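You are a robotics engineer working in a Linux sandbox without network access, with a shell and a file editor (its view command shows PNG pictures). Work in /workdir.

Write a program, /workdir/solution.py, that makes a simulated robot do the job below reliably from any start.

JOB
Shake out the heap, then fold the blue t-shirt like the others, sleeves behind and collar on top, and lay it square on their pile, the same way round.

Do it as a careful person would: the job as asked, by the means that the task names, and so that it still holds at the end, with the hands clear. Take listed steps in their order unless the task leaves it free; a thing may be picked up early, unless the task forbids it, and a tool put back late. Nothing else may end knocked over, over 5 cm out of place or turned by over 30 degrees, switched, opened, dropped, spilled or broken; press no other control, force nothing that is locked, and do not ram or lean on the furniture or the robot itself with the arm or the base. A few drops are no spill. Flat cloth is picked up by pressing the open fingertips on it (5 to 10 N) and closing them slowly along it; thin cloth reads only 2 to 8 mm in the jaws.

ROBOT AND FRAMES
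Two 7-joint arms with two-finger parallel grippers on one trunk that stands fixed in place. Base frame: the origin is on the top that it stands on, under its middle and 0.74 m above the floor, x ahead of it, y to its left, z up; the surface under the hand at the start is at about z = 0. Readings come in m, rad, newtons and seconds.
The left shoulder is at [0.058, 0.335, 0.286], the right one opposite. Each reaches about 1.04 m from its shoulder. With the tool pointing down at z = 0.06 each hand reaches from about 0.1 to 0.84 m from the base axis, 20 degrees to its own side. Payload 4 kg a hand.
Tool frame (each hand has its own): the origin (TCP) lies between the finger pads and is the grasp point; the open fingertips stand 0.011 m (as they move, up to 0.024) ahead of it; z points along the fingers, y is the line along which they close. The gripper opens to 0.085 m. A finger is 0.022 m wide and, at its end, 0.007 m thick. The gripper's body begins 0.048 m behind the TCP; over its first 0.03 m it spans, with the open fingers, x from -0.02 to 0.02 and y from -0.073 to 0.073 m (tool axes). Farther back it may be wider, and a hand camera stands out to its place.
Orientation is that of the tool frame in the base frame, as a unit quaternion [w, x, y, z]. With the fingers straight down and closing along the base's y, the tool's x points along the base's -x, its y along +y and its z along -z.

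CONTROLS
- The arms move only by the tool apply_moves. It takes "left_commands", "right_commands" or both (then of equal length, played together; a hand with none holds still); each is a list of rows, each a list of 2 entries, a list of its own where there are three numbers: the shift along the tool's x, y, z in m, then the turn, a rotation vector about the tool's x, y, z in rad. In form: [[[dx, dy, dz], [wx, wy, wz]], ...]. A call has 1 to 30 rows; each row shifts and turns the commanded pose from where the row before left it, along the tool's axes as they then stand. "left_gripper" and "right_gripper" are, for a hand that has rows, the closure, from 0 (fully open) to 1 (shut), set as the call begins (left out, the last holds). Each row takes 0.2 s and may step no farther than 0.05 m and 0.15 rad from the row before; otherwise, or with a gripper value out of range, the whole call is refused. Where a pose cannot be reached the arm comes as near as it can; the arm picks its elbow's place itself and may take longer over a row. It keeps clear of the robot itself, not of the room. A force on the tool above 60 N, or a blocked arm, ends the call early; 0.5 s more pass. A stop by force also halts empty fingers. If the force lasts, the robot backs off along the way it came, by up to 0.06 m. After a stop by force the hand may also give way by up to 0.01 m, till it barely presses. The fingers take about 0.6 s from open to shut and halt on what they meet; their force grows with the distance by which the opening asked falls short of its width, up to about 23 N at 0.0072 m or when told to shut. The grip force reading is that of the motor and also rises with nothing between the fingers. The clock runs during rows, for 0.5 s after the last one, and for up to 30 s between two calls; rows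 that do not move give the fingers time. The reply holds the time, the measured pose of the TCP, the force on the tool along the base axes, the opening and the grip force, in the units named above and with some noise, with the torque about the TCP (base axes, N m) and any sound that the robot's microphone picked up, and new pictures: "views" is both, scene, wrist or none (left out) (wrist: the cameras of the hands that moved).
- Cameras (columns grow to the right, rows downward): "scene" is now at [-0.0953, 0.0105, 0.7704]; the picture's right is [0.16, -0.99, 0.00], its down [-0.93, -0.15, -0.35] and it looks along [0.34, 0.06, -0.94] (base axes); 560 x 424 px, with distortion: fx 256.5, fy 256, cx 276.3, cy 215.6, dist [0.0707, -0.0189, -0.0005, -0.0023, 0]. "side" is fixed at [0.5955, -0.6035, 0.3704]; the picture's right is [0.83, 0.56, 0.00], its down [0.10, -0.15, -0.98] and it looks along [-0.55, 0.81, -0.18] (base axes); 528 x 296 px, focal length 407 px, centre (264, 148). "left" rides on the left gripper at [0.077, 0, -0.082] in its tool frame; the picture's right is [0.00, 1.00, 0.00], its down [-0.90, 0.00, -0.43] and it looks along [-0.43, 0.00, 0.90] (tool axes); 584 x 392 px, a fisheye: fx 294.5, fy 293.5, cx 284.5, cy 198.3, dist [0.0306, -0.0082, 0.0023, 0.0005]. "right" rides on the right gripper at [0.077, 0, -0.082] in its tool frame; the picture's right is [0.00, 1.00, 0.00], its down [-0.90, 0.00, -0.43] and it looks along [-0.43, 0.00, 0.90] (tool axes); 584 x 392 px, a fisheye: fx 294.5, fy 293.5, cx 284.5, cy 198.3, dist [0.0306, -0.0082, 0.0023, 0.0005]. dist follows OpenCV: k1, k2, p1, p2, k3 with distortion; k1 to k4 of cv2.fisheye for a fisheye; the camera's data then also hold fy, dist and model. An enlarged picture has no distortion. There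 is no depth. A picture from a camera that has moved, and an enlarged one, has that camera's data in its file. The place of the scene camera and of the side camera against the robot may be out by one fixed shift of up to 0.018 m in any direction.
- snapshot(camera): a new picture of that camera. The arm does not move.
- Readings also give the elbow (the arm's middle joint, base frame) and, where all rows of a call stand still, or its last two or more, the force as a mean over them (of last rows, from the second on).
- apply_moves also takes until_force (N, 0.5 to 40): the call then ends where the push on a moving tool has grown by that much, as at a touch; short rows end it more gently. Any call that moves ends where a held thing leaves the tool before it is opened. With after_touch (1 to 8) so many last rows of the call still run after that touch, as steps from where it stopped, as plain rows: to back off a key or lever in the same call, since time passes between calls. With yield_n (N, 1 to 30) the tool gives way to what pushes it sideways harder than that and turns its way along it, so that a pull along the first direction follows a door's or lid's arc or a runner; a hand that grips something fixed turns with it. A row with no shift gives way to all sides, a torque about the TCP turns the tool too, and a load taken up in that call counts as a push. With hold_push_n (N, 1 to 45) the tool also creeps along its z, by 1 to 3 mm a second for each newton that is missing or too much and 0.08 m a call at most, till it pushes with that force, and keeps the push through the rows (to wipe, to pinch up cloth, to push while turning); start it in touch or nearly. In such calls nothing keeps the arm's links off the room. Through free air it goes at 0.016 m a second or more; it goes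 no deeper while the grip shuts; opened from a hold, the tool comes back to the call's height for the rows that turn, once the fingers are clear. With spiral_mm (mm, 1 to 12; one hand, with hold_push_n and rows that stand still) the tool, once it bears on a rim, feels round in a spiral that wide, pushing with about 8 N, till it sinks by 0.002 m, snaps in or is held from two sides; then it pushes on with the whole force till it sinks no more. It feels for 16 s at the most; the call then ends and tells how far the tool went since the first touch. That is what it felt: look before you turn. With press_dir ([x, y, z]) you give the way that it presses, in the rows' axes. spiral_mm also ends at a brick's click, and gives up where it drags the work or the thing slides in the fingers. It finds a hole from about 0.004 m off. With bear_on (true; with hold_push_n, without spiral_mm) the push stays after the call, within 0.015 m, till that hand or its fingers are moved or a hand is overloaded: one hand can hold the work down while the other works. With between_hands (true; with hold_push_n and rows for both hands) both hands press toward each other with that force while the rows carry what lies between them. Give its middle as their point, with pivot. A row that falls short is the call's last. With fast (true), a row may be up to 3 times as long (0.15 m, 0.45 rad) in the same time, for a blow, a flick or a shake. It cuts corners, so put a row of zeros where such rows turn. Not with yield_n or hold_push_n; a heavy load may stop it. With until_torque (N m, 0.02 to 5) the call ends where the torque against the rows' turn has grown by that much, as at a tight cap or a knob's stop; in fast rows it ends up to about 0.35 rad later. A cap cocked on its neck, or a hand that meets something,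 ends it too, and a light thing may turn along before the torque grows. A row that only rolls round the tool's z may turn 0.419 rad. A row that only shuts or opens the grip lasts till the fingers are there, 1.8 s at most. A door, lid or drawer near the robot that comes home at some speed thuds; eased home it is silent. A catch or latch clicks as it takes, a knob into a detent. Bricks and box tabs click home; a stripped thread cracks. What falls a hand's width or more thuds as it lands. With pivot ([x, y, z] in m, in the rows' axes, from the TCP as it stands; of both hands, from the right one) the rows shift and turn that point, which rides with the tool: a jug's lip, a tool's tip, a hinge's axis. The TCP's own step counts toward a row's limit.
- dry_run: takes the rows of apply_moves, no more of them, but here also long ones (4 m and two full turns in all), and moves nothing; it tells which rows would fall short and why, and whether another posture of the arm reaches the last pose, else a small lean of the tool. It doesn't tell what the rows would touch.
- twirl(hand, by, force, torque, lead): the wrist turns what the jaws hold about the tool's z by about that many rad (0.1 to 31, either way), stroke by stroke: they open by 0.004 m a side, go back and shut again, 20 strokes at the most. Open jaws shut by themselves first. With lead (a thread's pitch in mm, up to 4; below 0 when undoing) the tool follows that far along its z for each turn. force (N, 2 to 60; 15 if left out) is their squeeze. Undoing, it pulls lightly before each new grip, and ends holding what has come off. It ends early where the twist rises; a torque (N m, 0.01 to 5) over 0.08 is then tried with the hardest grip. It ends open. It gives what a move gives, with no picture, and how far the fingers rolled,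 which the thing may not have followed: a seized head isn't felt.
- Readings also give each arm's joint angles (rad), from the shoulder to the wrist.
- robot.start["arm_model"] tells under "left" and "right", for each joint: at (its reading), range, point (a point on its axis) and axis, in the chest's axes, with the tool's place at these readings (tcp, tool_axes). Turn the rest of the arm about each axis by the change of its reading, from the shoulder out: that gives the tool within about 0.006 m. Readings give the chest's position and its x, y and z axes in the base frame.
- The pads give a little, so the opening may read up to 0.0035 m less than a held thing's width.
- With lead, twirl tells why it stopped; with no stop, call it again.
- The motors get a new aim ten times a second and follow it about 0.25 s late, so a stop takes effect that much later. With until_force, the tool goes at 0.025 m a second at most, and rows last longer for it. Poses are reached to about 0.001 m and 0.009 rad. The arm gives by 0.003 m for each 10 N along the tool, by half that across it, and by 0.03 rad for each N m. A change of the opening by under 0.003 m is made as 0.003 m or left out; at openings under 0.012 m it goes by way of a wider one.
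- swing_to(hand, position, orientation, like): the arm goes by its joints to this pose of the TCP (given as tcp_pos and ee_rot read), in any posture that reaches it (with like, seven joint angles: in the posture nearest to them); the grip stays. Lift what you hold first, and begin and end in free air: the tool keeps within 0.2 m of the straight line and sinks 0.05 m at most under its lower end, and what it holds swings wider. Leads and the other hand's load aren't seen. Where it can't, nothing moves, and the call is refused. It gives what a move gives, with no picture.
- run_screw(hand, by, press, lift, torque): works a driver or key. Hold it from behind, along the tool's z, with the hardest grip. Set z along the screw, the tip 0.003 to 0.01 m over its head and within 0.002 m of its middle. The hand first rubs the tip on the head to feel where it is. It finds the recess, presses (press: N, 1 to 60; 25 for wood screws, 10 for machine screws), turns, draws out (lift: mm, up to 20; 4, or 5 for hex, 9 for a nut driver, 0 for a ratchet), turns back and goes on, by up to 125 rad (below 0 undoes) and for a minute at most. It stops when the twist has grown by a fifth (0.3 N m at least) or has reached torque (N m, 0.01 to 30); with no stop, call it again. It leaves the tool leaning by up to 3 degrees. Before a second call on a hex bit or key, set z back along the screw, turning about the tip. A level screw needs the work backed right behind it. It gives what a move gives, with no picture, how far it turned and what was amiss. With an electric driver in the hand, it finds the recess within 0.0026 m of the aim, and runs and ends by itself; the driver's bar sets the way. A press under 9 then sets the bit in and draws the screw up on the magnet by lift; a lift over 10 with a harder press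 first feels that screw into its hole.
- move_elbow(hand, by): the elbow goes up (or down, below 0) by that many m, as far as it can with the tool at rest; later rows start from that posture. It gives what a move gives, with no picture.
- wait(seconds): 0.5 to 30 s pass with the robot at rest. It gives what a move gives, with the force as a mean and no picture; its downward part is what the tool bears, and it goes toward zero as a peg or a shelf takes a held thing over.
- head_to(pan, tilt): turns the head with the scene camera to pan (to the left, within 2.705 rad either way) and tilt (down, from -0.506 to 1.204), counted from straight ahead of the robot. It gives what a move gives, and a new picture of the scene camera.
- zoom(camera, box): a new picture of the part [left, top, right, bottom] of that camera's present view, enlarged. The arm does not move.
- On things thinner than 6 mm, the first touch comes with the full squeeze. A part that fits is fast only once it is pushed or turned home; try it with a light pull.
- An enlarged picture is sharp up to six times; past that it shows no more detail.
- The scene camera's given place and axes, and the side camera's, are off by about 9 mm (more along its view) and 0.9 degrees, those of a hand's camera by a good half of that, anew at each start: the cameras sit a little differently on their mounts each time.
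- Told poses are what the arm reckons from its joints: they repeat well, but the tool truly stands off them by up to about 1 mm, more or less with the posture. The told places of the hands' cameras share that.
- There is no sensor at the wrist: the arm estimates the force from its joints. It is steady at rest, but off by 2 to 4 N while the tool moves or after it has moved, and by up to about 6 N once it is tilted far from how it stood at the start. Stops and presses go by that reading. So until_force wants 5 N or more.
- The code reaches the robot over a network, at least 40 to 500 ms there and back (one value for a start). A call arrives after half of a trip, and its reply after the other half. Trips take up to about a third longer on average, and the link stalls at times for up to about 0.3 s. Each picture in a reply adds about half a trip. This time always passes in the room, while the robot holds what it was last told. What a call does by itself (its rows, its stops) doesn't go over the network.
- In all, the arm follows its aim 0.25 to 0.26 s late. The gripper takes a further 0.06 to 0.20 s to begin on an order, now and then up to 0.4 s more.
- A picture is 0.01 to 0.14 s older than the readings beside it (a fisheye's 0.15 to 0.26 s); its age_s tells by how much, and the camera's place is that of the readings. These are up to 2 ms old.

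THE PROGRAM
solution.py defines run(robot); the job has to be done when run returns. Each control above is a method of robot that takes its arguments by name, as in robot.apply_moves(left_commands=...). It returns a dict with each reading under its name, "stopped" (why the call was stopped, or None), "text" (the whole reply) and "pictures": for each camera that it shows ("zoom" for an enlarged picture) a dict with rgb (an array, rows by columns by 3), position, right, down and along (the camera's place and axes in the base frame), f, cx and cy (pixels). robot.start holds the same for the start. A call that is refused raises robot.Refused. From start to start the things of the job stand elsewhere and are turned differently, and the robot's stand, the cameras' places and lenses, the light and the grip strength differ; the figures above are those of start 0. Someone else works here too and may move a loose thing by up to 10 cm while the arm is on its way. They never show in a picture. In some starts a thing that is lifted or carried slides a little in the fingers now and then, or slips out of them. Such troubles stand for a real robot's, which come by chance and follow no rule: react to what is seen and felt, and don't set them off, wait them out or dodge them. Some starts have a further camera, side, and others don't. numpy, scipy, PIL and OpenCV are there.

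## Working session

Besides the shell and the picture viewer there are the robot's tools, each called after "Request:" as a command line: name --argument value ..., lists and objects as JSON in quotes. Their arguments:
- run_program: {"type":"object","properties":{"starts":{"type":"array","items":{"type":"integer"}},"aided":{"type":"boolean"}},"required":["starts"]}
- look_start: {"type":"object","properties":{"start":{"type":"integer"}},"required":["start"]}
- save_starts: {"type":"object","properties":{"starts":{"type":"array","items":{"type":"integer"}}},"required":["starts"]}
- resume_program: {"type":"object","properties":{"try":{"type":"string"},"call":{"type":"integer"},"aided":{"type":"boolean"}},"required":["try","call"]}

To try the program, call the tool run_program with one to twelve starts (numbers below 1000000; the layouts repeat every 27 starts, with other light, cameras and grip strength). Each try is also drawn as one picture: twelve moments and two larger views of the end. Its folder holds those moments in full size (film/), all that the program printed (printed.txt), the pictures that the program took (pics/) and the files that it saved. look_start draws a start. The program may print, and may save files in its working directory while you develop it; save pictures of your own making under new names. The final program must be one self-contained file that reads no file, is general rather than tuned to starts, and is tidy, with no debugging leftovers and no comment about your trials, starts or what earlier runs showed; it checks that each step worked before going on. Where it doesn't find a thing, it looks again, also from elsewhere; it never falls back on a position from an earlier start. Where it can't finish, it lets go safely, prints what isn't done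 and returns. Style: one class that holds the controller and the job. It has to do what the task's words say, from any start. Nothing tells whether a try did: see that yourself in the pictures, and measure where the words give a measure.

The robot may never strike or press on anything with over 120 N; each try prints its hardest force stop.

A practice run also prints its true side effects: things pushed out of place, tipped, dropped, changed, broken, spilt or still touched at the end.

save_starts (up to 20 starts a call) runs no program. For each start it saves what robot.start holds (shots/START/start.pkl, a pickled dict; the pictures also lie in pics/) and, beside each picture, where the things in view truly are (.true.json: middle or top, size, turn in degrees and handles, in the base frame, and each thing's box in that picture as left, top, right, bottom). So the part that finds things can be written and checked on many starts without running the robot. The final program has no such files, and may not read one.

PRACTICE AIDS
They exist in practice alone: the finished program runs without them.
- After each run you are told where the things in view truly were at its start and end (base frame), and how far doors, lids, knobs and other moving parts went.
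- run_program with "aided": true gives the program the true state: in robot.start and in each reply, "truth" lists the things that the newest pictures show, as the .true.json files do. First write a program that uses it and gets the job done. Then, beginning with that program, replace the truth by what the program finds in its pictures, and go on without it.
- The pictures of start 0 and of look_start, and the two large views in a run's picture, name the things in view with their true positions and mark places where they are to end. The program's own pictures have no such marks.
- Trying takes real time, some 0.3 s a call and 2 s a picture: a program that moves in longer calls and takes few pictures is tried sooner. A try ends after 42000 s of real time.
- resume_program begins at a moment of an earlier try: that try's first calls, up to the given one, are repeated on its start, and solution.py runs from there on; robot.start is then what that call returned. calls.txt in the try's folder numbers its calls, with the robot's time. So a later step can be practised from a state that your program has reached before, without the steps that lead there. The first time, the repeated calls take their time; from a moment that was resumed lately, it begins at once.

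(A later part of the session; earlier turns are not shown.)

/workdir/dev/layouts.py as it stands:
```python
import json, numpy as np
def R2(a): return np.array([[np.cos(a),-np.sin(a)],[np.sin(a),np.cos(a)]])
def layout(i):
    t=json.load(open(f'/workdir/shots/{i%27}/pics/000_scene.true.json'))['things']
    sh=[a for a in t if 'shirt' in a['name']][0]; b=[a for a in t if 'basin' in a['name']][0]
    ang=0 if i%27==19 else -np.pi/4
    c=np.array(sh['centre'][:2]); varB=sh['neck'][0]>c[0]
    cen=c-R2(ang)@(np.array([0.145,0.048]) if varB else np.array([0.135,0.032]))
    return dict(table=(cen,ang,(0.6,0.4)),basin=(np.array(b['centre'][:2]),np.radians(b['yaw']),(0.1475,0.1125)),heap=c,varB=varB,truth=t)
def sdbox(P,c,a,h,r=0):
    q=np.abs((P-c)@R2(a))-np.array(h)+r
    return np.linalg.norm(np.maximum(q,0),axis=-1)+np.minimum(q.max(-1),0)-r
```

```bash
cd /workdir/dev; cat src/f_job.py; cat dbg.py x2.py x3.py
```

```text
    # ---- Looking ----

    def turn_head(self, view):
        if view != self.view:
            self.call("head_to", **view)
            self.view = view
        return self.picture("scene")

    def close_ups(self, place, views):
        """Pictures of a place by both hand cameras, from one or two viewpoints each."""
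        routes = {}
        for hand, side in SIDE.items():
            route = [waypoint(place + (0.06, 0.15 * side), 0.21, np.pi, CARRY),
                     waypoint(place + (0.12, 0.17 * side), 0.29, np.pi * (1 + 0.92 * side), CARRY)][:views]
            routes[hand] = [self.parked(hand, route[0]), *route, self.parked(hand, route[-1])]
        plan, pictures = self.easiest([self.draft(routes)], []), []
        for index in range(views):
            self.follow(plan, index, index + 1) if index else self.set_out(plan)
            self.call("wait", seconds=0.5)
            pictures += [self.picture(hand) for hand in HANDS]
        self.follow(plan, views, views + 1)
        return pictures

    def survey(self):
        """Finds the table, the pile and the basin, and fits the cameras' mounts."""
        self.park()
        overviews = [self.turn_head(FRONT_VIEW)]
        for pan in (2.0, -2.0, 1.0, -1.0, 2.7):
            self.pile_view = dict(pan=pan, tilt=1.2)
            overviews.append(self.turn_head(self.pile_view))
            self.table = self.find_table(overviews)
            self.pile = self.find_pile(overviews[-1])
            if self.pile:
                break
        else:
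            raise Unfinished("the pile of folded shirts is not to be seen")
        behind = self.enlarged(overviews[-1], lifted(np.vstack([box_corners(box(self.pile.centre, 0, (0.2, 0.2))), (0.1, 0)]), 0))
        front = self.turn_head(FRONT_VIEW)
        ahead = self.enlarged(front, lifted(np.array([[0.08, 0.3], [0.08, -0.3], [0.5, 0.42], [0.5, -0.42], [0.8, 0]]), 0))
        self.basin = self.find_basin(front, *BASIN_SEARCH)[1]
        heap = self.find_shirt([front], 0.04)
        self.calibrate([ahead, behind], self.close_ups(heap.points.mean(0) if heap else np.array([0.25, 0.0]), 2))
        self.table, self.pile = self.find_table(overviews), self.find_pile(behind) or self.pile

    def locate_pile(self):
        """Looks at the pile afresh, and farther round if it is not where it was."""
        for pan in (0, -0.5, 0.5):
            overview = self.turn_head(dict(self.pile_view, pan=min(self.pile_view["pan"] + pan, 2.7)))
            pile = self.find_pile(self.enlarged(overview, lifted(box_corners(box(self.pile.centre, 0, (0.22, 0.22))), 0)))
            if pile:
                self.pile = pile
                return
        raise Unfinished("the pile of folded shirts is not to be seen")

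    def look(self, view=FRONT_VIEW, height=0.006):
        """The shirt as it lies now, or None. A heap's foot hides behind its top, so the hands look at it as well."""
        for _ in range(3):
            overview = self.turn_head(view)
            shirt = self.find_shirt([overview], height)
            if shirt is None or view is FRONT_VIEW and shirt.points[:, 0].mean() < 0.05:
                return None
            pictures = [self.enlarged(overview, lifted(box_corners(box(
                (shirt.rim.min(0) + shirt.rim.max(0)) / 2, 0, np.ptp(shirt.rim, axis=0) / 2 + 0.02)), height))]
            if shirt.share < 0.35 and view is FRONT_VIEW:
                pictures += self.close_ups(shirt.points.mean(0), 1)
                if self.has_moved(self.blue, overview, self.picture("scene")):
                    continue
            shirt = self.find_shirt(pictures, height)
            if shirt:
                shirt.overview, shirt.picture = overview, pictures[0]
                return shirt
        return None

    def look_behind(self):
        for view in (self.pile_view, *(dict(pan=pan, tilt=1.2) for pan in (1.0, 2.7, -1.0, -2.0, 0.0))):
            shirt = self.look(view, PILE_HEIGHT + 0.012)
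            if shirt:
                return shirt
        raise Unfinished("the blue shirt is not to be seen")

    # ---- The job ----

    def check_basin(self, picture):
        """Fails if a picture shows the basin much more clearly elsewhere than where it was."""
        (there, _), (elsewhere, basin) = (self.find_basin(picture, self.basin.centre, radius) for radius in (0.008, 0.12))
        if elsewhere > max(1.5 * there, 0.022):
            basin.angle = self.basin.angle + wrap(2 * (basin.angle - self.basin.angle)) / 2
            self.basin = basin
            raise Setback("the basin has been moved")

    def slide_basin(self, way, plan):
        (hand,), last = plan.hands, len(plan.keys) - 1
        self.set_out(plan, gap=0.05)
        self.call("wait", seconds=0.5)
        self.check_basin(self.picture(hand))
        self.check_basin(dict(self.follow(plan, 1, 2, views="scene")["pictures"]["scene"], camera="scene"))
        self.follow(plan, 2, 3, step=0.02)
        self.move({hand: []}, rest=1, gap=0)
        if not self.holding(plan.hands):
            raise Setback("the basin's wall was not caught")
        self.basin_way = self.basin_way or way
        for index, basin in enumerate(way[1:], 3):
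            self.follow(plan, index, index + 1, step=0.03)
            self.basin = basin
        self.follow(plan, last - 2, last, gap=0.035, rest=3)

    def make_room(self):
        """Slides the basin along the table's edge, out of the way, and works out where the shirt can be spread."""
        for _ in range(3):
            front = self.turn_head(FRONT_VIEW)
            self.basin, heap = self.find_basin(front, *BASIN_SEARCH)[1], self.find_shirt([front], 0.04)
            if heap is None:
                raise Unfinished("the blue shirt is not to be seen")
            plans = ((way, self.basin_plan(way, [box(heap.points.mean(0), 0, (0.08, 0.08), HEAP_HEIGHT)])) for way in self.basin_ways(heap.rim))
            way, plan = next(((way, plan) for way, plan in plans if plan and plan.strain < 4), (None, None))
            try:
                if plan:
                    self.slide_basin(way, plan)
                break
            except Setback:
                self.park()
                if self.basin_way:
                    break
        self.flat_spots = [(handicap + 60 * max(0.9 - angle, 0), place, angle)
                           for handicap, place, angle in self.spots(OUTLINE, np.radians(np.arange(40, 125, 14)), self.basin)]
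        self.middle = np.mean([place + SHIRT_LENGTH / 2 * unit(angle) for _, place, angle in self.flat_spots], 0)

    def restore_basin(self):
        """Slides the basin back to where it stood, unless the shirt lies in its way."""
        home, shirt = self.basin_way[0], self.find_shirt([self.turn_head(FRONT_VIEW)])
        if shirt and min(box_distance(basin, shirt.points).min() for basin in self.basin_way) < 0:
            raise Unfinished("the shirt lies in its way")
        for _ in range(4):
            far = length(self.basin.centre - home.centre)
            if far < 0.025 and abs(self.basin.angle - home.angle) < 0.25:
                return
            way = [self.basin, *(basin for basin in self.basin_way[:0:-1] if length(basin.centre - home.centre) < far - 0.03), home]
            plan = self.basin_plan(way, [])
            if plan is None:
                break
            with suppress(Setback):
                self.slide_basin(way, plan)
                self.check_basin(self.picture("scene"))
            self.park()
        raise Unfinished("the hands cannot get at it")

    def lies_neatly(self, shirt, done):
        """The shirt's frame if it lies flat and face up, with no side folded but those that were tucked; else None."""
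        if self.tucked is None or shirt.emblem is None:
            return None
        misfit, frame = self.fit_front(shirt)
        whole = frame.filled > 0.94 and frame.short < 0.012 + 0.012 * done.count(self.shake_by_hem) + 0.01 * len(self.tucked)
        return frame if misfit < 0.0065 and whole and {*frame.spread, *self.tucked} == {1, -1} else None

    def next_step(self, barred, done):
        """Looks at the shirt, and returns the step that suits it with that step's arguments."""
        shirt = self.look()
        if shirt is None:
            return self.fetch, self.look_behind()
        steps, frame = [], self.lies_neatly(shirt, done)
        if frame:
            steps.append((self.tuck if frame.spread else self.stack, shirt, frame))
        misfit, frame = self.fit_hem(shirt)
        if misfit < 0.009:
            face_up = shirt.emblem is not None and (shirt.wings is None or (shirt.wings - shirt.emblem) @ unit(frame.angle) > -0.015)
            if done[-1] == self.shake_by_shoulders or face_up and (done[-1] != self.shake_by_hem or steps):
                steps.append((self.shake_by_hem, shirt, frame))
            steps.append((self.shake_by_shoulders, shirt, frame))
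        aslant = done[-1] == self.shake_by_ends and done.count(self.shake_by_ends) % 3 > 0
        for step in steps + [(self.shake_by_ends, shirt, aslant), (self.fetch, shirt)]:
            if step[0] not in barred:
                return step
        raise Unfinished("the hands cannot get at the shirt")

    def fold_and_stack(self, steps):
        barred, done = [], [None]
        for _ in range(steps):
            step, *arguments = self.next_step(barred, done)
            try:
                step(*arguments)
                if step == self.stack:
                    return True
                barred, done = [], done + [step]
            except Setback as setback:
                barred += [step] * isinstance(setback, Blocked)
                self.park()
        return False


import os, sys, time, pickle


class Dev(ShirtFolder):
    def __init__(self, robot):
        super().__init__(robot)
        self.st = int(os.environ.get('ST') or os.getcwd().split('start')[-1].split('_')[0])
        self.n, self.t0, self.truth = 0, time.time(), robot.start.get('truth') or []
        self.logf = open(os.environ.get('LOG', 'log.txt'), 'w'); self.k = 0; self.story = []; self.out = os.environ.get('OUT', '')

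    def log(self, *a):
        print(*a, file=self.logf, flush=True)

    def thing(self, word):
        return next((t for t in self.truth if word in t['name']), None)

    def call(self, control, **kw):
        t = time.time(); self.n += 1
        try:
            out = super().call(control, **kw)
        except Blocked as e:
            self.log(self.n, control, 'REFUSED', e); raise
        rows = max([len(v) for k, v in kw.items() if k.endswith('commands')] or [0])
        who = '<'.join([f.name for f in __import__('traceback').extract_stack()[-2::-1] if f.name not in ('move', 'travel', 'call')][:3])
        self.log('%d %s[%s] %s clock %s real %.0f/%.0f %s' % (self.n, control, rows or '', who, out.get('clock'), time.time() - t, time.time() - self.t0, 'STOP ' + out['stopped'] if out.get('stopped') else ''))
        if 'left_tcp_pos' in out and control in ('apply_moves', 'swing_to'):
            for h in HANDS:
                if h + '_commands' in kw or kw.get('hand') == h:
                    w = self.here(h)
                    self.log('    ', h[0], 'tip', w[:3].round(4).tolist(), 'yaw/lean', w[3:6].round(2).tolist(), 'F', out[h + '_force'], 'gap', out[h + '_finger_gap'], out[h + '_finger_force'], np.round(out[h + '_joint angles'], 1).tolist())
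        for l in out['text'].split('\n'):
            if not l.startswith(('clock', 'left_', 'right_', 'chest', 'head pan', 'left joints', 'right joints', 'taken')) and 'cy of its own' not in l and l != out.get('stopped'): self.log('     |', l)
        if out.get('truth'):
            self.truth = [t for t in self.truth if t['name'] not in [u['name'] for u in out['truth']]] + out['truth']
            t = self.thing('blue t')
            line = str((t['own_corners'], t['neck'], t['lies_open'], t['top_z'])) if t else ''
            if line != getattr(self, 'tline', ''): self.log('     T', line)
            self.tline = line
        return out

    def explain(self, plan):
        T = plan.terms ** 2; n = (T.shape[1] - 25) // len(plan.hands); o = {}
        for i, h in enumerate(plan.hands):
            t = T[:, i * n:(i + 1) * n]; k = 0
            for name, m in (('pos', 3), ('lean', 3), ('yaw', 1), ('lev', 1), ('roll', 2), ('lim', 7), ('sing', 2), ('floor', 22), ('steep', 1), ('body', 18), ('self', 10)):
                v = t[:, k:k + m].sum(1); k += m
                if v.sum() > 4: o[h[0] + name] = '%d@%d' % (v.sum(), np.searchsorted(plan.keys, v.argmax()))
        v = T[:, -22:].sum(1)
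        if v.sum() > 3: o['arms'] = '%d@%d' % (v.sum(), np.searchsorted(plan.keys, v.argmax()))
        o['smooth'] = round(plan.cost - T.sum()); return o

    def easiest(self, drafts, things):
        t = time.time(); plan = super().easiest(drafts, things)
        self.log('  PLAN cost %.0f strain %.1f handicap %.0f' % (plan.cost, plan.strain, plan.handicap), sys._getframe(1).f_code.co_name, 'of', len(drafts), '%.1fs' % (time.time() - t), 'clear' if plan.clear else 'NOTCLEAR', self.explain(plan))
        return plan

    def follow(self, plan, first, last, **options):
        who = sys._getframe(1).f_code.co_name
        if who in ('tuck', 'stack', 'lay_out') and 'views' not in options: options['views'] = 'both'
        if who == 'stack' and options.get('step') == 0.025: self.turn_head(self.pile_view); super().follow(plan, first, first + 1, **options); super().follow(plan, first + 1, first + 4, **options); first += 4
        if who == 'let_go' and 'gap' in options and sys._getframe(2).f_code.co_name != 'lay_out': options['views'] = 'wrist'
        reply = super().follow(plan, first, last, **options)
        miss = max(length(self.pose(h)[0] - a.tcp[plan.keys[last]]) for h, a in plan.arms.items())
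        drift = max(np.abs(self.joints(h) - a.joints[plan.keys[last]]).max() for h, a in plan.arms.items())
        if miss > 0.005 or drift > 0.35: self.log('  MISS %.3f drift %.2f' % (miss, drift), {h: a.joints[plan.keys[last]].round(1).tolist() for h, a in plan.arms.items()})
        return reply

    def find_basin(self, picture, near, radius):
        score, basin = super().find_basin(picture, near, radius); t = self.thing('basin')
        self.log('  BASIN', picture['camera'], radius, '%.4f' % score, basin.centre.round(3), round(np.degrees(basin.angle)), t and (t['centre'], t['yaw']))
        return score, basin

    def find_print(self, *a):
        found = super().find_print(*a)
        if sys._getframe(1).f_code.co_name == 'front_shows': self.log('  PRINT', found)
        return found

    def look(self, *a, **k):
        shirt = super().look(*a, **k)
        if shirt is None: self.log('  LOOK none'); return None
        self.k += 1
        self.log('  LOOK', self.k, 'share %.2f' % shirt.share, 'emblem', shirt.emblem, self.thing('blue t'))
        self.save()
        pickle.dump(dict(picture=shirt.picture, overview=shirt.overview, rim=shirt.rim, mount=self.mount, table=self.table, pile=self.pile, basin=self.basin, truth=self.truth, n=self.n), open(self.out + 'look%02d.pkl' % self.k, 'wb'))
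        return shirt

    def next_step(self, *a):
        step = super().next_step(*a); shirt = step[1]
        m, fr = self.fit_front(shirt) if shirt.emblem is not None else (1, None)
        self.log('  FRONT %.4f' % m, fr)
        if fr and m < 0.009: self.log('  FLANKS', [self.flank(shirt, fr, s).round(3).tolist() for s in (1, -1)])
        h = self.fit_hem(shirt); self.log('  HEM %.4f' % h[0], h[1]); self.log('  STEP', step[0].__name__)
        self.story.append('%.2f/%.0f/%.2f/%.0f %s' % (shirt.share, 1000 * min(m, 0.099), fr.filled if fr else 0, 1000 * min(h[0], 0.099), step[0].__name__.split('_')[-1]))
        if step[0] == self.stack: self.story.append(str((2 * self.squared(shirt, fr.angle).half).round(3)))
        return step

    def park(self):
        e = sys.exc_info()[1]
        if e: self.log('  SETBACK', e); self.story.append(str(e)[:40])
        super().park()

    def save(self):
        pickle.dump({k: v for k, v in vars(self).items() if k not in ('robot', 'logf', 'state', 'truth')}, open(self.out + 'self.pkl', 'wb'))


def run(robot):
    f = Dev(robot)
    try:
        trial(f, robot)
    except Exception as e:
        import traceback; f.log(traceback.format_exc()); print('ERR', repr(e)[:150], traceback.extract_tb(e.__traceback__)[-1].lineno)
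    print('real', round(time.time() - f.t0), 'clock', f.state['clock'])

VARIANTS = [dict(), dict(TAPER=0.0), dict(CREASE=0.076), dict(TAPER=0.03), dict(FOLD_GAP=0.08), dict(FOLD_GAP=0.048)]
ORDER = []


def trial(f, robot):
    V = VARIANTS[(ORDER.index(f.st) if f.st in ORDER else f.st) % 6]; vars(f).update(V); f.log(V)
    f.survey(); f.log('table', f.table, 'pile', f.pile)
    f.make_room(); f.log('basin', f.basin, f.thing('basin'), 'middle', f.middle, 'spots', [(round(float(r)), p.round(2).tolist(), round(np.degrees(a))) for r, p, a in f.flat_spots])
    try:
        if f.fold_and_stack(7):
            shirt = f.look_behind(); p = local(f.pile, shirt.rim)
            f.story.append('on pile %s %s' % (p.min(0).round(3), p.max(0).round(3))); f.log('  ONPILE', f.k)
            f.restore_basin()
    finally:
        print(f.story); f.log(f.story)
        f.park()


def trial(f, robot):
    f.survey(); f.log('table', f.table, 'pile', f.pile, f.thing('yellow'))
    print('PILE', f.st % 27, f.pile.centre.round(3), round(np.degrees(f.pile.angle)))
    f.make_room(); f.log('basin', f.basin, f.thing('basin'), 'middle', f.middle)
    print('basin to', f.basin.centre.round(2), round(np.degrees(f.basin.angle)))
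    try:
        for _, place, angle in (f.flat_spots[0], min(f.flat_spots, key=lambda s: abs(s[2] - 2.9 + f.flat_spots[0][2]))):
            plan, over = f.stacking_plan(place + 0.2 * unit(angle), angle, 0.066)
            f.log(plan.keys, over)
            f.move({h: [] for h in HANDS}, rest=1, gap=0.03)
            for h, a in plan.arms.items(): f.swing(h, a, plan.keys[5])
            try:
                f.follow(plan, 5, over, step=0.035, gap=0.008); f.turn_head(f.pile_view); f.follow(plan, over, over + 1, step=0.025, views='scene')
                f.follow(plan, over + 1, over + 6, step=0.025, views='scene'); f.let_go(plan, over + 6, 0.03)
                print('through', round(np.degrees(angle)), round(plan.cost))
            except Setback as e:
                print('FAILED', round(np.degrees(angle)), round(plan.cost), e); f.log('FAILED', e)
                with suppress(Setback): f.retrace(plan, 5, over + 6)
                f.park()
    finally:
        f.find_shirt = lambda *a: None
        f.restore_basin()
```

```bash
cd /workdir/dev; cat t_st.py; cat mock2.py | head -80; cat ed.py load.py
```

```text
import os; os.environ['OMP_NUM_THREADS']='1'
from load import *
from mock2 import PILES
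exec(open('dbg.py').read().split('def run')[0].replace('class Dev','class Dev0'))
def make(st):
    f=folder(st); L=layout(st); f.table=box(*L['table']); x,y,a=PILES[st]; f.pile=box((x,y),np.radians(a),(0.11,0.089),0.04); f.basin=box((0.26,-0.9),0,BASIN_HALF,0.085); return f
if __name__=='__main__':
  for st in map(int,sys.argv[1].split(',')):
    for ang in (60,110):
        f=make(st); t=time.time(); plan,over=f.stacking_plan(np.array([0.38,0.02]),np.radians(ang),0.066)
        dev={h:(a.tcp+TCP_TO_TIP*a.axes[...,2]-plan.routes[h][:,:3]) for h,a in plan.arms.items()}
        print(st,ang,'cost %.0f'%plan.cost,'%.1fs'%(time.time()-t),plan.clear,'over',over,Dev0.explain(f,plan),'max dev',[length(d).max().round(3) for d in dev.values()],'at trail',[turned(d[plan.keys[over+1],:2],-f.pile.angle).round(3) for d in dev.values()])
import pickle, json, sys, os, glob, numpy as np, cv2, time
from mock0 import *
from layouts import layout
PILES={8:(-0.116,0.479,56),10:(-0.129,0.444,45),11:(-0.231,0.361,11),12:(-0.093,0.446,45),14:(-0.148,0.414,78),15:(-0.124,0.427,46),17:(-0.093,0.193,39),18:(-0.155,0.251,52),20:(-0.166,0.408,56),21:(-0.091,0.483,66),22:(-0.202,0.333,36),1:(-0.128,0.451,43),4:(-0.103,0.446,16),0:(-0.156,0.427,14),2:(-0.12,0.454,40),3:(-0.17,0.233,60),5:(-0.187,0.243,29),6:(-0.262,0.166,42),7:(-0.113,0.171,22),9:(-0.131,0.165,80),13:(-0.251,0.255,25),16:(-0.189,0.276,52),19:(-0.229,0.112,113),24:(-0.096,0.179,24),25:(-0.171,0.402,73)}
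def rd(b):
    p={k:np.array(v) if isinstance(v,list) else v for k,v in json.load(open(b+'.json')).items()}; p['rgb']=cv2.imread(b+'.png')[:,:,::-1].copy(); return p
class M(Mock):
    """pictures of run 007 where there are any"""
    def __init__(s,st):
        super().__init__(st); s.pan=0; s.gap={h:0.085 for h in s.arm}; s.w={h:0 for h in s.arm}
        N=[n[:-4] for n in sorted(glob.glob(f'/workdir/runs/007_start{st if st in (27,34,36,127,52,33) else 27}/pics/*.png')) if '/000' not in n]
        Z=[n for n in N if n.endswith('zoom')]; S=[n for n in N if n.endswith('scene')]; bef=lambda z:[x for x in S if x<z][-1]
        s.P=dict(front=rd(bef(Z[0])),zf=rd(Z[0]),back=rd(bef(Z[1])),zb=rd(Z[1]),**{h:[rd(n) for n in N if n.endswith(h)][:2] for h in s.arm})
    def rep(s,txt=''):
        o=super().rep(txt)
        for h in s.arm: o[h+'_finger_gap']=max(s.gap[h],0.004); o[h+'_force']=[0,0,7]
        o['pictures']={'scene':s.P['back' if s.pan else 'front']}; return o
    def apply_moves(s,**kw):
        for h in s.arm:
            if h+'_gripper' in kw: assert 0<=kw[h+'_gripper']<=1,kw[h+'_gripper']; s.gap[h]=0.085*(1-kw[h+'_gripper'])
        json.dumps(kw)
        if 'until_force' in kw:
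            for h in s.arm:
                if h+'_commands' in kw: r=kw[h+'_commands']; kw[h+'_commands']=r[:max(len(r)-(5 if len(r)>14 else 11),1)]
        return super().apply_moves(**kw)
    def head_to(s,pan,tilt): s.pan=pan; return s.rep()
    def dry_run(s,**k): return dict(text='every row is in reach')
    def snapshot(s,camera):
        if camera=='scene': return dict(text='clock',pictures=s.rep()['pictures'])
        s.w[camera]+=1; return dict(text='clock',pictures={camera:s.P[camera][(s.w[camera]-1)%2]})
    def zoom(s,camera,box): json.dumps(box); return dict(text='clock',pictures={'zoom':s.P['zb' if s.pan else 'zf']})
def main(st):
    ns={}; exec(compile(open('/workdir/solution.py').read(),'/workdir/solution.py','exec'),ns); globals().update({k:v for k,v in ns.items() if k in ('box','placed','OUTLINE','local','unit','length','bearing','lifted','HANDS','CELL','BASIN_HALF')})
    Dev=ns['Dev']; real=st in (27,34,36,127,52,33); L=layout(st)
    class D(Dev):
        poly=None; bee=None
        def synth(s,poly,pic):
            pic=dict(pic,camera='scene'); pic['rgb']=np.full_like(pic['rgb'],150); cv2.fillPoly(pic['rgb'],[(s.project(pic,lifted(poly,0.003))*16).astype(np.int32)],(50,110,150),cv2.LINE_AA,4)
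            if s.bee is not None: cv2.fillPoly(pic['rgb'],[(s.project(pic,lifted(s.bee+0.025*unit(np.arange(0,6.2,0.3)),0.003))*16).astype(np.int32)],(220,180,30),cv2.LINE_AA,4)
            return pic
        def show(s,poly):
            s.poly=poly
            for k,q in (('front','front'),('zf','front'),('back','back'),('zb','back')): s.robot.P[k]=s.synth(poly,s.robot.P[q])
        def survey(s):
            if real: return super().survey()
            s.park(); s.table=box(*L['table']); x,y,a=PILES.get(st%27,(L['table'][0][0]-0.22,L['table'][0][1]+0.27,10+st*37%90)); s.pile=box((x,y),np.radians(a),(0.11,0.089),0.04); s.pile_view=dict(pan=2,tilt=1.2)
            s.show(L['heap']+ns['turned'](unit(np.arange(0,6.28,0.2))*[0.078,0.115],L['table'][1]+np.pi/4))
        def find_basin(s,*a): return (1,box(*L['basin'],0.085))
        def close_ups(s,*a):
            p=super().close_ups(*a); return p if s.poly is None else []
        def front_shows(s,by_hem):
            super().front_shows(by_hem)
            if not by_hem: s.first=bool(int(os.environ.get('FACE',st%2))); return s.first
            return not s.first
        def let_go(s,plan,*args):
            a,b=(s.here(h) for h in HANDS); super().let_go(plan,*args)
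            if sys._getframe(1).f_code.co_name!='lay_out': return
            d=bearing(a[:2]-b[:2])+np.pi/2; back=plan.arms['left'].tcp[plan.keys[3]][:2]-a[:2]
            fr=box((a[:2]+b[:2])/2,ns['wrap'](d if unit(d)@back>0 else d+np.pi),(0,0)); s.log('  LAID %.2f %.2f %.0f'%(*fr.centre,np.degrees(fr.angle))); s.lays=getattr(s,'lays',0)+1
            h=np.array([[-0.02,0.22],[0.03,0.22],[0.07,0.155],[0.29,0.152]])
            s.bee=placed(fr,(0.255,0)) if s.lays>1 else placed(fr,(0.02,0))
            s.show(placed(fr,np.vstack([h,h[::-1]*(1,-1)]) if s.lays==1 else OUTLINE-(0.02,0)))
        def tuck(s,shirt,frame):
            super().tuck(shirt,frame); side=frame.spread[0]; p=local(frame,ns['along_edges'](s.poly,200)); p[:,1]=side*np.minimum(side*p[:,1],s.CREASE); s.show(placed(frame,p))
        def locate_pile(s): pass
        def fetch(s,shirt):
            super().fetch(shirt); s.lays=0; s.show(s.middle+unit(np.arange(0,6.28,0.2))*[0.078,0.115])
        def stack(s,shirt,packet):
            super().stack(shirt,packet); s.bee=None; s.show(ns['box_corners'](s.pile))
    ns["Dev"]=D
    os.environ['ST']=str(st); os.environ['LOG']='/tmp/mock%s.txt'%st; os.environ['OUT']='/tmp/m_'; ns['run'](M(st))
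if __name__=='__main__':
    for st in sys.argv[1:]: main(int(st))
def sub(fn,a,b,n=1):
    p=fn if '/' in fn or not fn[1]=='_' else '/workdir/dev/src/'+fn
    s=open(p).read(); assert s.count(a)>=1,(fn,a); assert n==0 or s.count(a)==n,(fn,a,s.count(a)); open(p,'w').write(s.replace(a,b))
def between(fn,a,b,new):
    p=fn if '/' in fn or not fn[1]=='_' else '/workdir/dev/src/'+fn
    s=open(p).read(); i=s.index(a); j=s.index(b,i+1) if b else len(s); open(p,'w').write(s[:i]+new+s[j:])
import sys,time,pickle,json,os; sys.path.insert(0,'/workdir/dev')
PARTS=[n for n in ('a_head','b_motion','c_see','d_room','e_cloth','f_job') if os.path.exists('/workdir/dev/src/'+n+'.py')]
SRC=''.join(open('/workdir/dev/src/'+n+'.py').read() for n in PARTS)
exec(compile(SRC,'sol','exec'))
from layouts import layout
def pic(path,cam=None):
    p=json.load(open(path+'.json')); p['rgb']=cv2.imread(path+'.png')[:,:,::-1].copy(); p['camera']=cam or {'zoom':'scene'}.get(path.split('_')[-1],path.split('_')[-1]); return p
def folder(st=1):
    class R: start=pickle.load(open(f'/workdir/shots/{st%27}/start.pkl','rb'))
    return ShirtFolder(R)
def show(im): return np.clip(np.transpose(im,(1,0,2))[::-1,::-1,::-1],0,255).astype(np.uint8).copy()
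import glob,ast
def pics(run):
    return [n[:-4] for n in sorted(glob.glob(f'/workdir/runs/{run}/pics/*.png')) if not os.path.basename(n).startswith('000')]
def survey7(st):
    N=pics(f'007_start{st}'); Z=[n for n in N if n.endswith('zoom')]; S=[n for n in N if n.endswith('scene')]; W=[n for n in N if n.endswith(('left','right'))]
    before=lambda z: [s for s in S if s<z][-1]
    PT=[ast.literal_eval(l[3:]) for l in open(f'/workdir/runs/007_start{st}/log.txt') if l.startswith('PT')][-1]
    B=[ast.literal_eval(l[2:]) for l in open(f'/workdir/runs/007_start{st}/log.txt') if l.startswith('B ')]
    return SimpleNamespace(front=pic(before(Z[0])),zf=pic(Z[0]),back=pic(before(Z[1])),zb=pic(Z[1]),wr=[pic(w) for w in W[:4]],aside=pic(before(Z[2])),za=pic(Z[2]),hover=[pic(W[4]),pic(W[-1])],pw=pic(W[5]),PT=PT,Ba=B[3])
```

```bash
cd /workdir/runs; ls -d 013*; grep -n -A60 "stacking_plan" 013_start0/log.txt | cut -c1-260 | tail -75
```

```text
013_start0
013_start11
013_start13
013_start14
013_start19
013_start21
013_start23
013_start26
013_start3
013_start4
013_start6
013_start9
91-     l tip [-0.1592, 0.4953, 0.1456] yaw/lean [4.94, -0.15, -0.1] F [0.0, 0.4, -0.5] gap 0.0079 0.1 [2.8, 0.4, -1.0, 2.2, 0.2, 0.9, 0.6]
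92-     r tip [-0.125, 0.3601, 0.1444] yaw/lean [4.99, 0.02, -0.3] F [-0.1, 1.0, 0.1] gap 0.0076 0.0 [1.8, 0.9, -0.2, 1.0, 0.3, 1.0, -0.2]
93-46 apply_moves[7] follow<follow<trial clock 137.8 real 10/561 
94-     l tip [-0.2616, 0.4691, 0.0572] yaw/lean [4.97, -0.17, -0.13] F [0.0, -0.1, 0.1] gap 0.0079 0.1 [2.9, 0.7, -0.8, 2.0, 0.4, 0.8, 0.6]
95-     r tip [-0.2271, 0.3342, 0.0572] yaw/lean [5.0, 0.25, -0.3] F [0.6, 0.9, -1.2] gap 0.0076 0.0 [1.8, 1.0, -0.3, 1.2, 0.2, 0.6, -0.2]
96-47 apply_moves[5] follow<follow<let_go clock 140.1 real 13/574 
97-     l tip [-0.2899, 0.4601, 0.0709] yaw/lean [4.97, -0.18, -0.16] F [2.2, -0.3, -0.8] gap 0.03 0.0 [2.8, 0.7, -0.8, 1.9, 0.4, 0.8, 0.7]
98-     r tip [-0.2559, 0.3271, 0.0711] yaw/lean [5.0, 0.33, -0.27] F [-0.2, 1.3, 0.9] gap 0.0304 0.0 [1.7, 1.0, -0.4, 1.2, 0.2, 0.7, -0.2]
99-48 apply_moves[22] follow<follow<withdraw clock 146.0 real 22/596 
100-     l tip [0.151, 0.1599, 0.2793] yaw/lean [0.04, -0.19, -0.11] F [-0.9, -0.9, 0.4] gap 0.03 0.0 [1.6, -0.2, 0.1, 2.1, 0.2, 1.4, 1.6]
101-     r tip [0.2877, 0.1637, 0.2812] yaw/lean [6.18, 0.01, -0.1] F [0.2, 1.0, -0.1] gap 0.0304 0.0 [0.8, 0.6, -0.7, 1.2, 0.3, 1.4, 1.7]
102-49 apply_moves[21] follow<follow<withdraw clock 151.5 real 21/617 
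103-     l tip [0.33, 0.5385, 0.2308] yaw/lean [1.78, 0.19, -0.45] F [0.4, -0.2, 1.5] gap 0.03 0.1 [0.7, 0.3, 1.1, 2.0, 0.3, 1.0, 1.6]
104-     r tip [0.3265, -0.5418, 0.2314] yaw/lean [4.69, 0.18, 0.06] F [0.6, 1.6, -0.4] gap 0.0304 0.0 [-0.6, 0.2, -0.1, 1.8, 0.2, 1.2, 2.0]
105:  PLAN cost 130 strain 18.6 handicap 0 stacking_plan of 2 3.0s clear {'llean': '14@16', 'rpos': '9@11', 'rlean': '40@17', 'ryaw': '9@10', 'rroll': '6@10', 'smooth': 36}
106-[0, 5, 6, 7, 10, 11, 15, 17, 19, 21, 24, 25, 26, 27, 28, 29, 30, 31, 32, 34, 36, 38, 40, 47] 10
107-50 apply_moves[1] trial<run<<module> clock 156.1 real 16/636 
108-     l tip [0.33, 0.5384, 0.2308] yaw/lean [1.78, 0.19, -0.45] F [0.6, -0.3, 1.5] gap 0.03 0.0 [0.7, 0.3, 1.1, 2.0, 0.3, 1.0, 1.6]
109-     r tip [0.3257, -0.5423, 0.2313] yaw/lean [4.69, 0.18, 0.06] F [0.5, 1.5, -0.2] gap 0.0304 0.2 [-0.6, 0.2, -0.1, 1.8, 0.2, 1.2, 2.0]
110-51 swing_to[] swing<trial<run clock 161.8 real 21/656 
111-     l tip [0.4802, 0.149, 0.2802] yaw/lean [2.37, -0.47, -0.17] F [1.2, -1.8, 1.1] gap 0.03 0.1 [1.4, 0.2, 0.8, 1.8, 0.3, 0.9, 0.0]
112-52 swing_to[] swing<trial<run clock 172.6 real 38/694 
113-     r tip [0.5684, 0.043, 0.2797] yaw/lean [2.27, -0.12, -0.15] F [0.2, -0.2, -0.9] gap 0.0304 0.2 [0.6, 0.6, -0.0, 1.0, -0.0, 1.3, -1.5]
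114-53 apply_moves[21] follow<follow<trial clock 177.4 real 19/713 
115-     l tip [-0.1208, 0.251, 0.2755] yaw/lean [2.44, -0.12, -0.08] F [0.7, -1.6, -0.3] gap 0.0079 0.0 [2.2, -0.1, -0.5, 2.0, -0.1, 1.4, -1.9]
116-     r tip [-0.0056, 0.1756, 0.2792] yaw/lean [2.53, 0.14, 0.03] F [1.5, 1.1, -1.0] gap 0.0069 0.1 [1.5, 0.5, -0.2, 1.2, -0.0, 1.4, -2.3]
117-54 apply_moves[20] follow<follow<trial clock 182.4 real 17/730 
118-     l tip [-0.0937, 0.4847, 0.2752] yaw/lean [8.13, -0.13, 0.03] F [1.7, -1.4, 0.0] gap 0.0079 0.1 [2.7, -0.2, -1.0, 2.0, -0.2, 1.4, -2.3]
119-     r tip [-0.0537, 0.3506, 0.277] yaw/lean [2.19, -0.32, -0.38] F [0.9, 0.1, 1.0] gap 0.0069 0.1 [1.8, 0.8, -0.3, 0.9, 0.7, 1.3, -3.1]
120-     | right hand out of reach, approached as far as the arm can: row 16 (row 16: the arm would meet the robot's body; short by 0.003 m and 0.087 rad)
121-55 apply_moves[5] follow<follow<trial clock 183.2 real 3/733 
122-     l tip [-0.0921, 0.4879, 0.2763] yaw/lean [8.12, -0.13, 0.03] F [1.0, -0.9, -1.0] gap 0.0079 0.0 [2.7, -0.2, -1.0, 2.0, -0.2, 1.4, -2.3]
123-     r tip [-0.0536, 0.3506, 0.2772] yaw/lean [2.19, -0.32, -0.38] F [0.7, 0.1, 0.8] gap 0.0069 0.1 [1.8, 0.8, -0.3, 0.9, 0.7, 1.3, -3.1]
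124-     | right hand out of reach, approached as far as the arm can: row 1 (row 1: the arm would meet the robot's body; short by 0.003 m and 0.105 rad)
125-56 apply_moves[5] follow<follow<trial clock 184.1 real 4/737 
126-     l tip [-0.0905, 0.4914, 0.2776] yaw/lean [8.11, -0.13, 0.03] F [-0.8, -0.3, -0.6] gap 0.0079 0.1 [2.7, -0.2, -1.0, 2.0, -0.2, 1.4, -2.3]
127-     r tip [-0.0536, 0.3506, 0.277] yaw/lean [2.19, -0.32, -0.38] F [0.9, 0.0, 0.7] gap 0.0069 0.0 [1.8, 0.8, -0.3, 0.9, 0.7, 1.3, -3.1]
128-     | right hand out of reach, approached as far as the arm can: row 1 (row 1: the arm would meet the robot's body; short by 0.003 m and 0.105 rad)
129-FAILED an arm fell short
130-57 apply_moves[10] retrace<trial<run clock 184.9 real 3/740 
131-     l tip [-0.0886, 0.4938, 0.2774] yaw/lean [8.1, -0.13, 0.03] F [0.6, -0.4, -0.7] gap 0.0079 0.0 [2.7, -0.2, -1.0, 2.0, -0.2, 1.4, -2.3]
132-     r tip [-0.0536, 0.3506, 0.2771] yaw/lean [2.19, -0.32, -0.38] F [0.8, 0.1, 0.9] gap 0.0069 0.2 [1.8, 0.8, -0.3, 0.9, 0.7, 1.3, -3.1]
133-     | right hand out of reach, approached as far as the arm can: row 1 (row 1: the arm would meet the robot's body; short by 0.003 m and 0.105 rad)
134-58 apply_moves[9] retrace<trial<run clock 188.1 real 12/752 
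135-     l tip [-0.189, 0.3684, 0.2807] yaw/lean [8.39, -0.05, 0.03] F [0.9, -0.6, -1.3] gap 0.0079 0.0 [2.4, -0.1, -0.8, 1.9, -0.0, 1.3, -2.2]
136-     r tip [-0.1171, 0.2492, 0.2796] yaw/lean [2.19, 0.12, -0.13] F [0.1, 0.7, -0.2] gap 0.0069 0.0 [1.6, 0.6, -0.5, 1.0, 0.2, 1.3, -2.9]
137-59 apply_moves[9] retrace<trial<run clock 191.3 real 12/765 
138-     l tip [-0.0631, 0.1913, 0.2802] yaw/lean [2.56, -0.09, -0.11] F [0.7, -0.8, 0.8] gap 0.0079 0.0 [2.1, -0.2, -0.2, 2.0, -0.0, 1.4, -1.7]
139-     r tip [0.0686, 0.1404, 0.281] yaw/lean [2.73, 0.08, 0.1] F [-0.1, 2.0, -2.0] gap 0.0069 0.1 [1.2, 0.6, -0.6, 1.2, 0.2, 1.5, -2.1]
140-60 apply_moves[9] retrace<trial<run clock 194.4 real 12/777 
141-     l tip [0.2014, 0.1684, 0.2788] yaw/lean [2.43, -0.25, -0.2] F [-1.2, -1.1, 0.0] gap 0.0079 0.1 [1.8, -0.2, 0.4, 2.1, 0.3, 1.4, -0.8]
142-     r tip [0.3163, 0.0908, 0.2817] yaw/lean [2.54, 0.04, 0.13] F [1.0, 1.2, -2.8] gap 0.0069 0.0 [0.8, 0.6, -0.5, 1.1, 0.3, 1.6, -1.8]
143-61 apply_moves[9] retrace<trial<run clock 197.0 real 11/787 
144-     l tip [0.4793, 0.1525, 0.2769] yaw/lean [2.38, -0.46, -0.18] F [0.4, -1.7, -0.5] gap 0.0079 0.0 [1.4, 0.2, 0.8, 1.8, 0.3, 0.9, 0.0]
145-     r tip [0.5696, 0.0475, 0.2835] yaw/lean [2.28, -0.13, -0.15] F [1.0, -0.1, -1.0] gap 0.0069 0.1 [0.4, 0.7, -0.5, 0.9, 0.3, 1.4, -1.6]
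146-  SETBACK an arm fell short
147-62 apply_moves[2] park<park<trial clock 198.2 real 4/792 
148-     l tip [0.4792, 0.152, 0.277] yaw/lean [2.38, -0.46, -0.18] F [0.5, -1.3, 0.6] gap 0.03 0.0 [1.4, 0.2, 0.8, 1.8, 0.3, 0.9, 0.0]
149-63 apply_moves[2] park<park<trial clock 200.4 real 7/799 
150-     r tip [0.5707, 0.0471, 0.284] yaw/lean [2.28, -0.13, -0.15] F [1.1, -0.3, -1.3] gap 0.03 0.0 [0.4, 0.7, -0.5, 0.9, 0.3, 1.4, -1.6]
151-64 swing_to[] swing<park<park clock 206.5 real 23/822 
152-     l tip [0.3309, 0.5391, 0.2306] yaw/lean [3.44, -0.01, -0.0] F [0.8, -1.1, 0.1] gap 0.03 0.0 [-0.6, 0.1, 0.0, 1.9, -0.0, 1.1, 0.4]
153-65 swing_to[] swing<park<park clock 210.0 real 14/836 
154-     r tip [0.3306, -0.5395, 0.2306] yaw/lean [0.98, -0.01, 0.0] F [-0.1, 1.2, -0.1] gap 0.03 0.0 [-0.6, 0.1, 0.1, 1.9, -0.0, 1.1, -1.5]
155-66 head_to[] turn_head<restore_basin<trial clock 212.4 real 10/846 
156-67 snapshot[] picture<turn_head<restore_basin clock None real 2/848 
157-  PLAN cost 7 strain 0.1 handicap 0 basin_plan of 4 0.1s clear {'smooth': 7}
158-68 swing_to[] swing<set_out<slide_basin clock 218.1 real 19/867 
159-     l tip [0.3298, 0.5404, 0.2298] yaw/lean [1.99, -0.05, 0.0] F [1.1, -1.1, 0.1] gap 0.03 0.0 [-0.8, 0.1, -0.2, 1.9, -0.0, 1.1, 1.9]
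160-69 apply_moves[4] follow<follow<set_out clock 220.2 real 8/875 
161-     l tip [0.1791, 0.565, 0.2695] yaw/lean [2.35, 0.03, -0.05] F [1.4, -1.2, 0.2] gap 0.0502 0.1 [-1.1, -0.1, -0.0, 2.0, 0.0, 1.2, 1.8]
162-70 wait[] slide_basin<restore_basin<trial clock 221.3 real 4/879 
163-71 snapshot[] picture<slide_basin<restore_basin clock None real 3/882 
164-  BASIN left 0.008 0.0163 [0.148 0.516] 44 ([0.141, 0.524, 0.043], -45.0)
165-  BASIN left 0.12 0.0187 [0.172 0.54 ] 44 ([0.141, 0.524, 0.043], -45.0)
```

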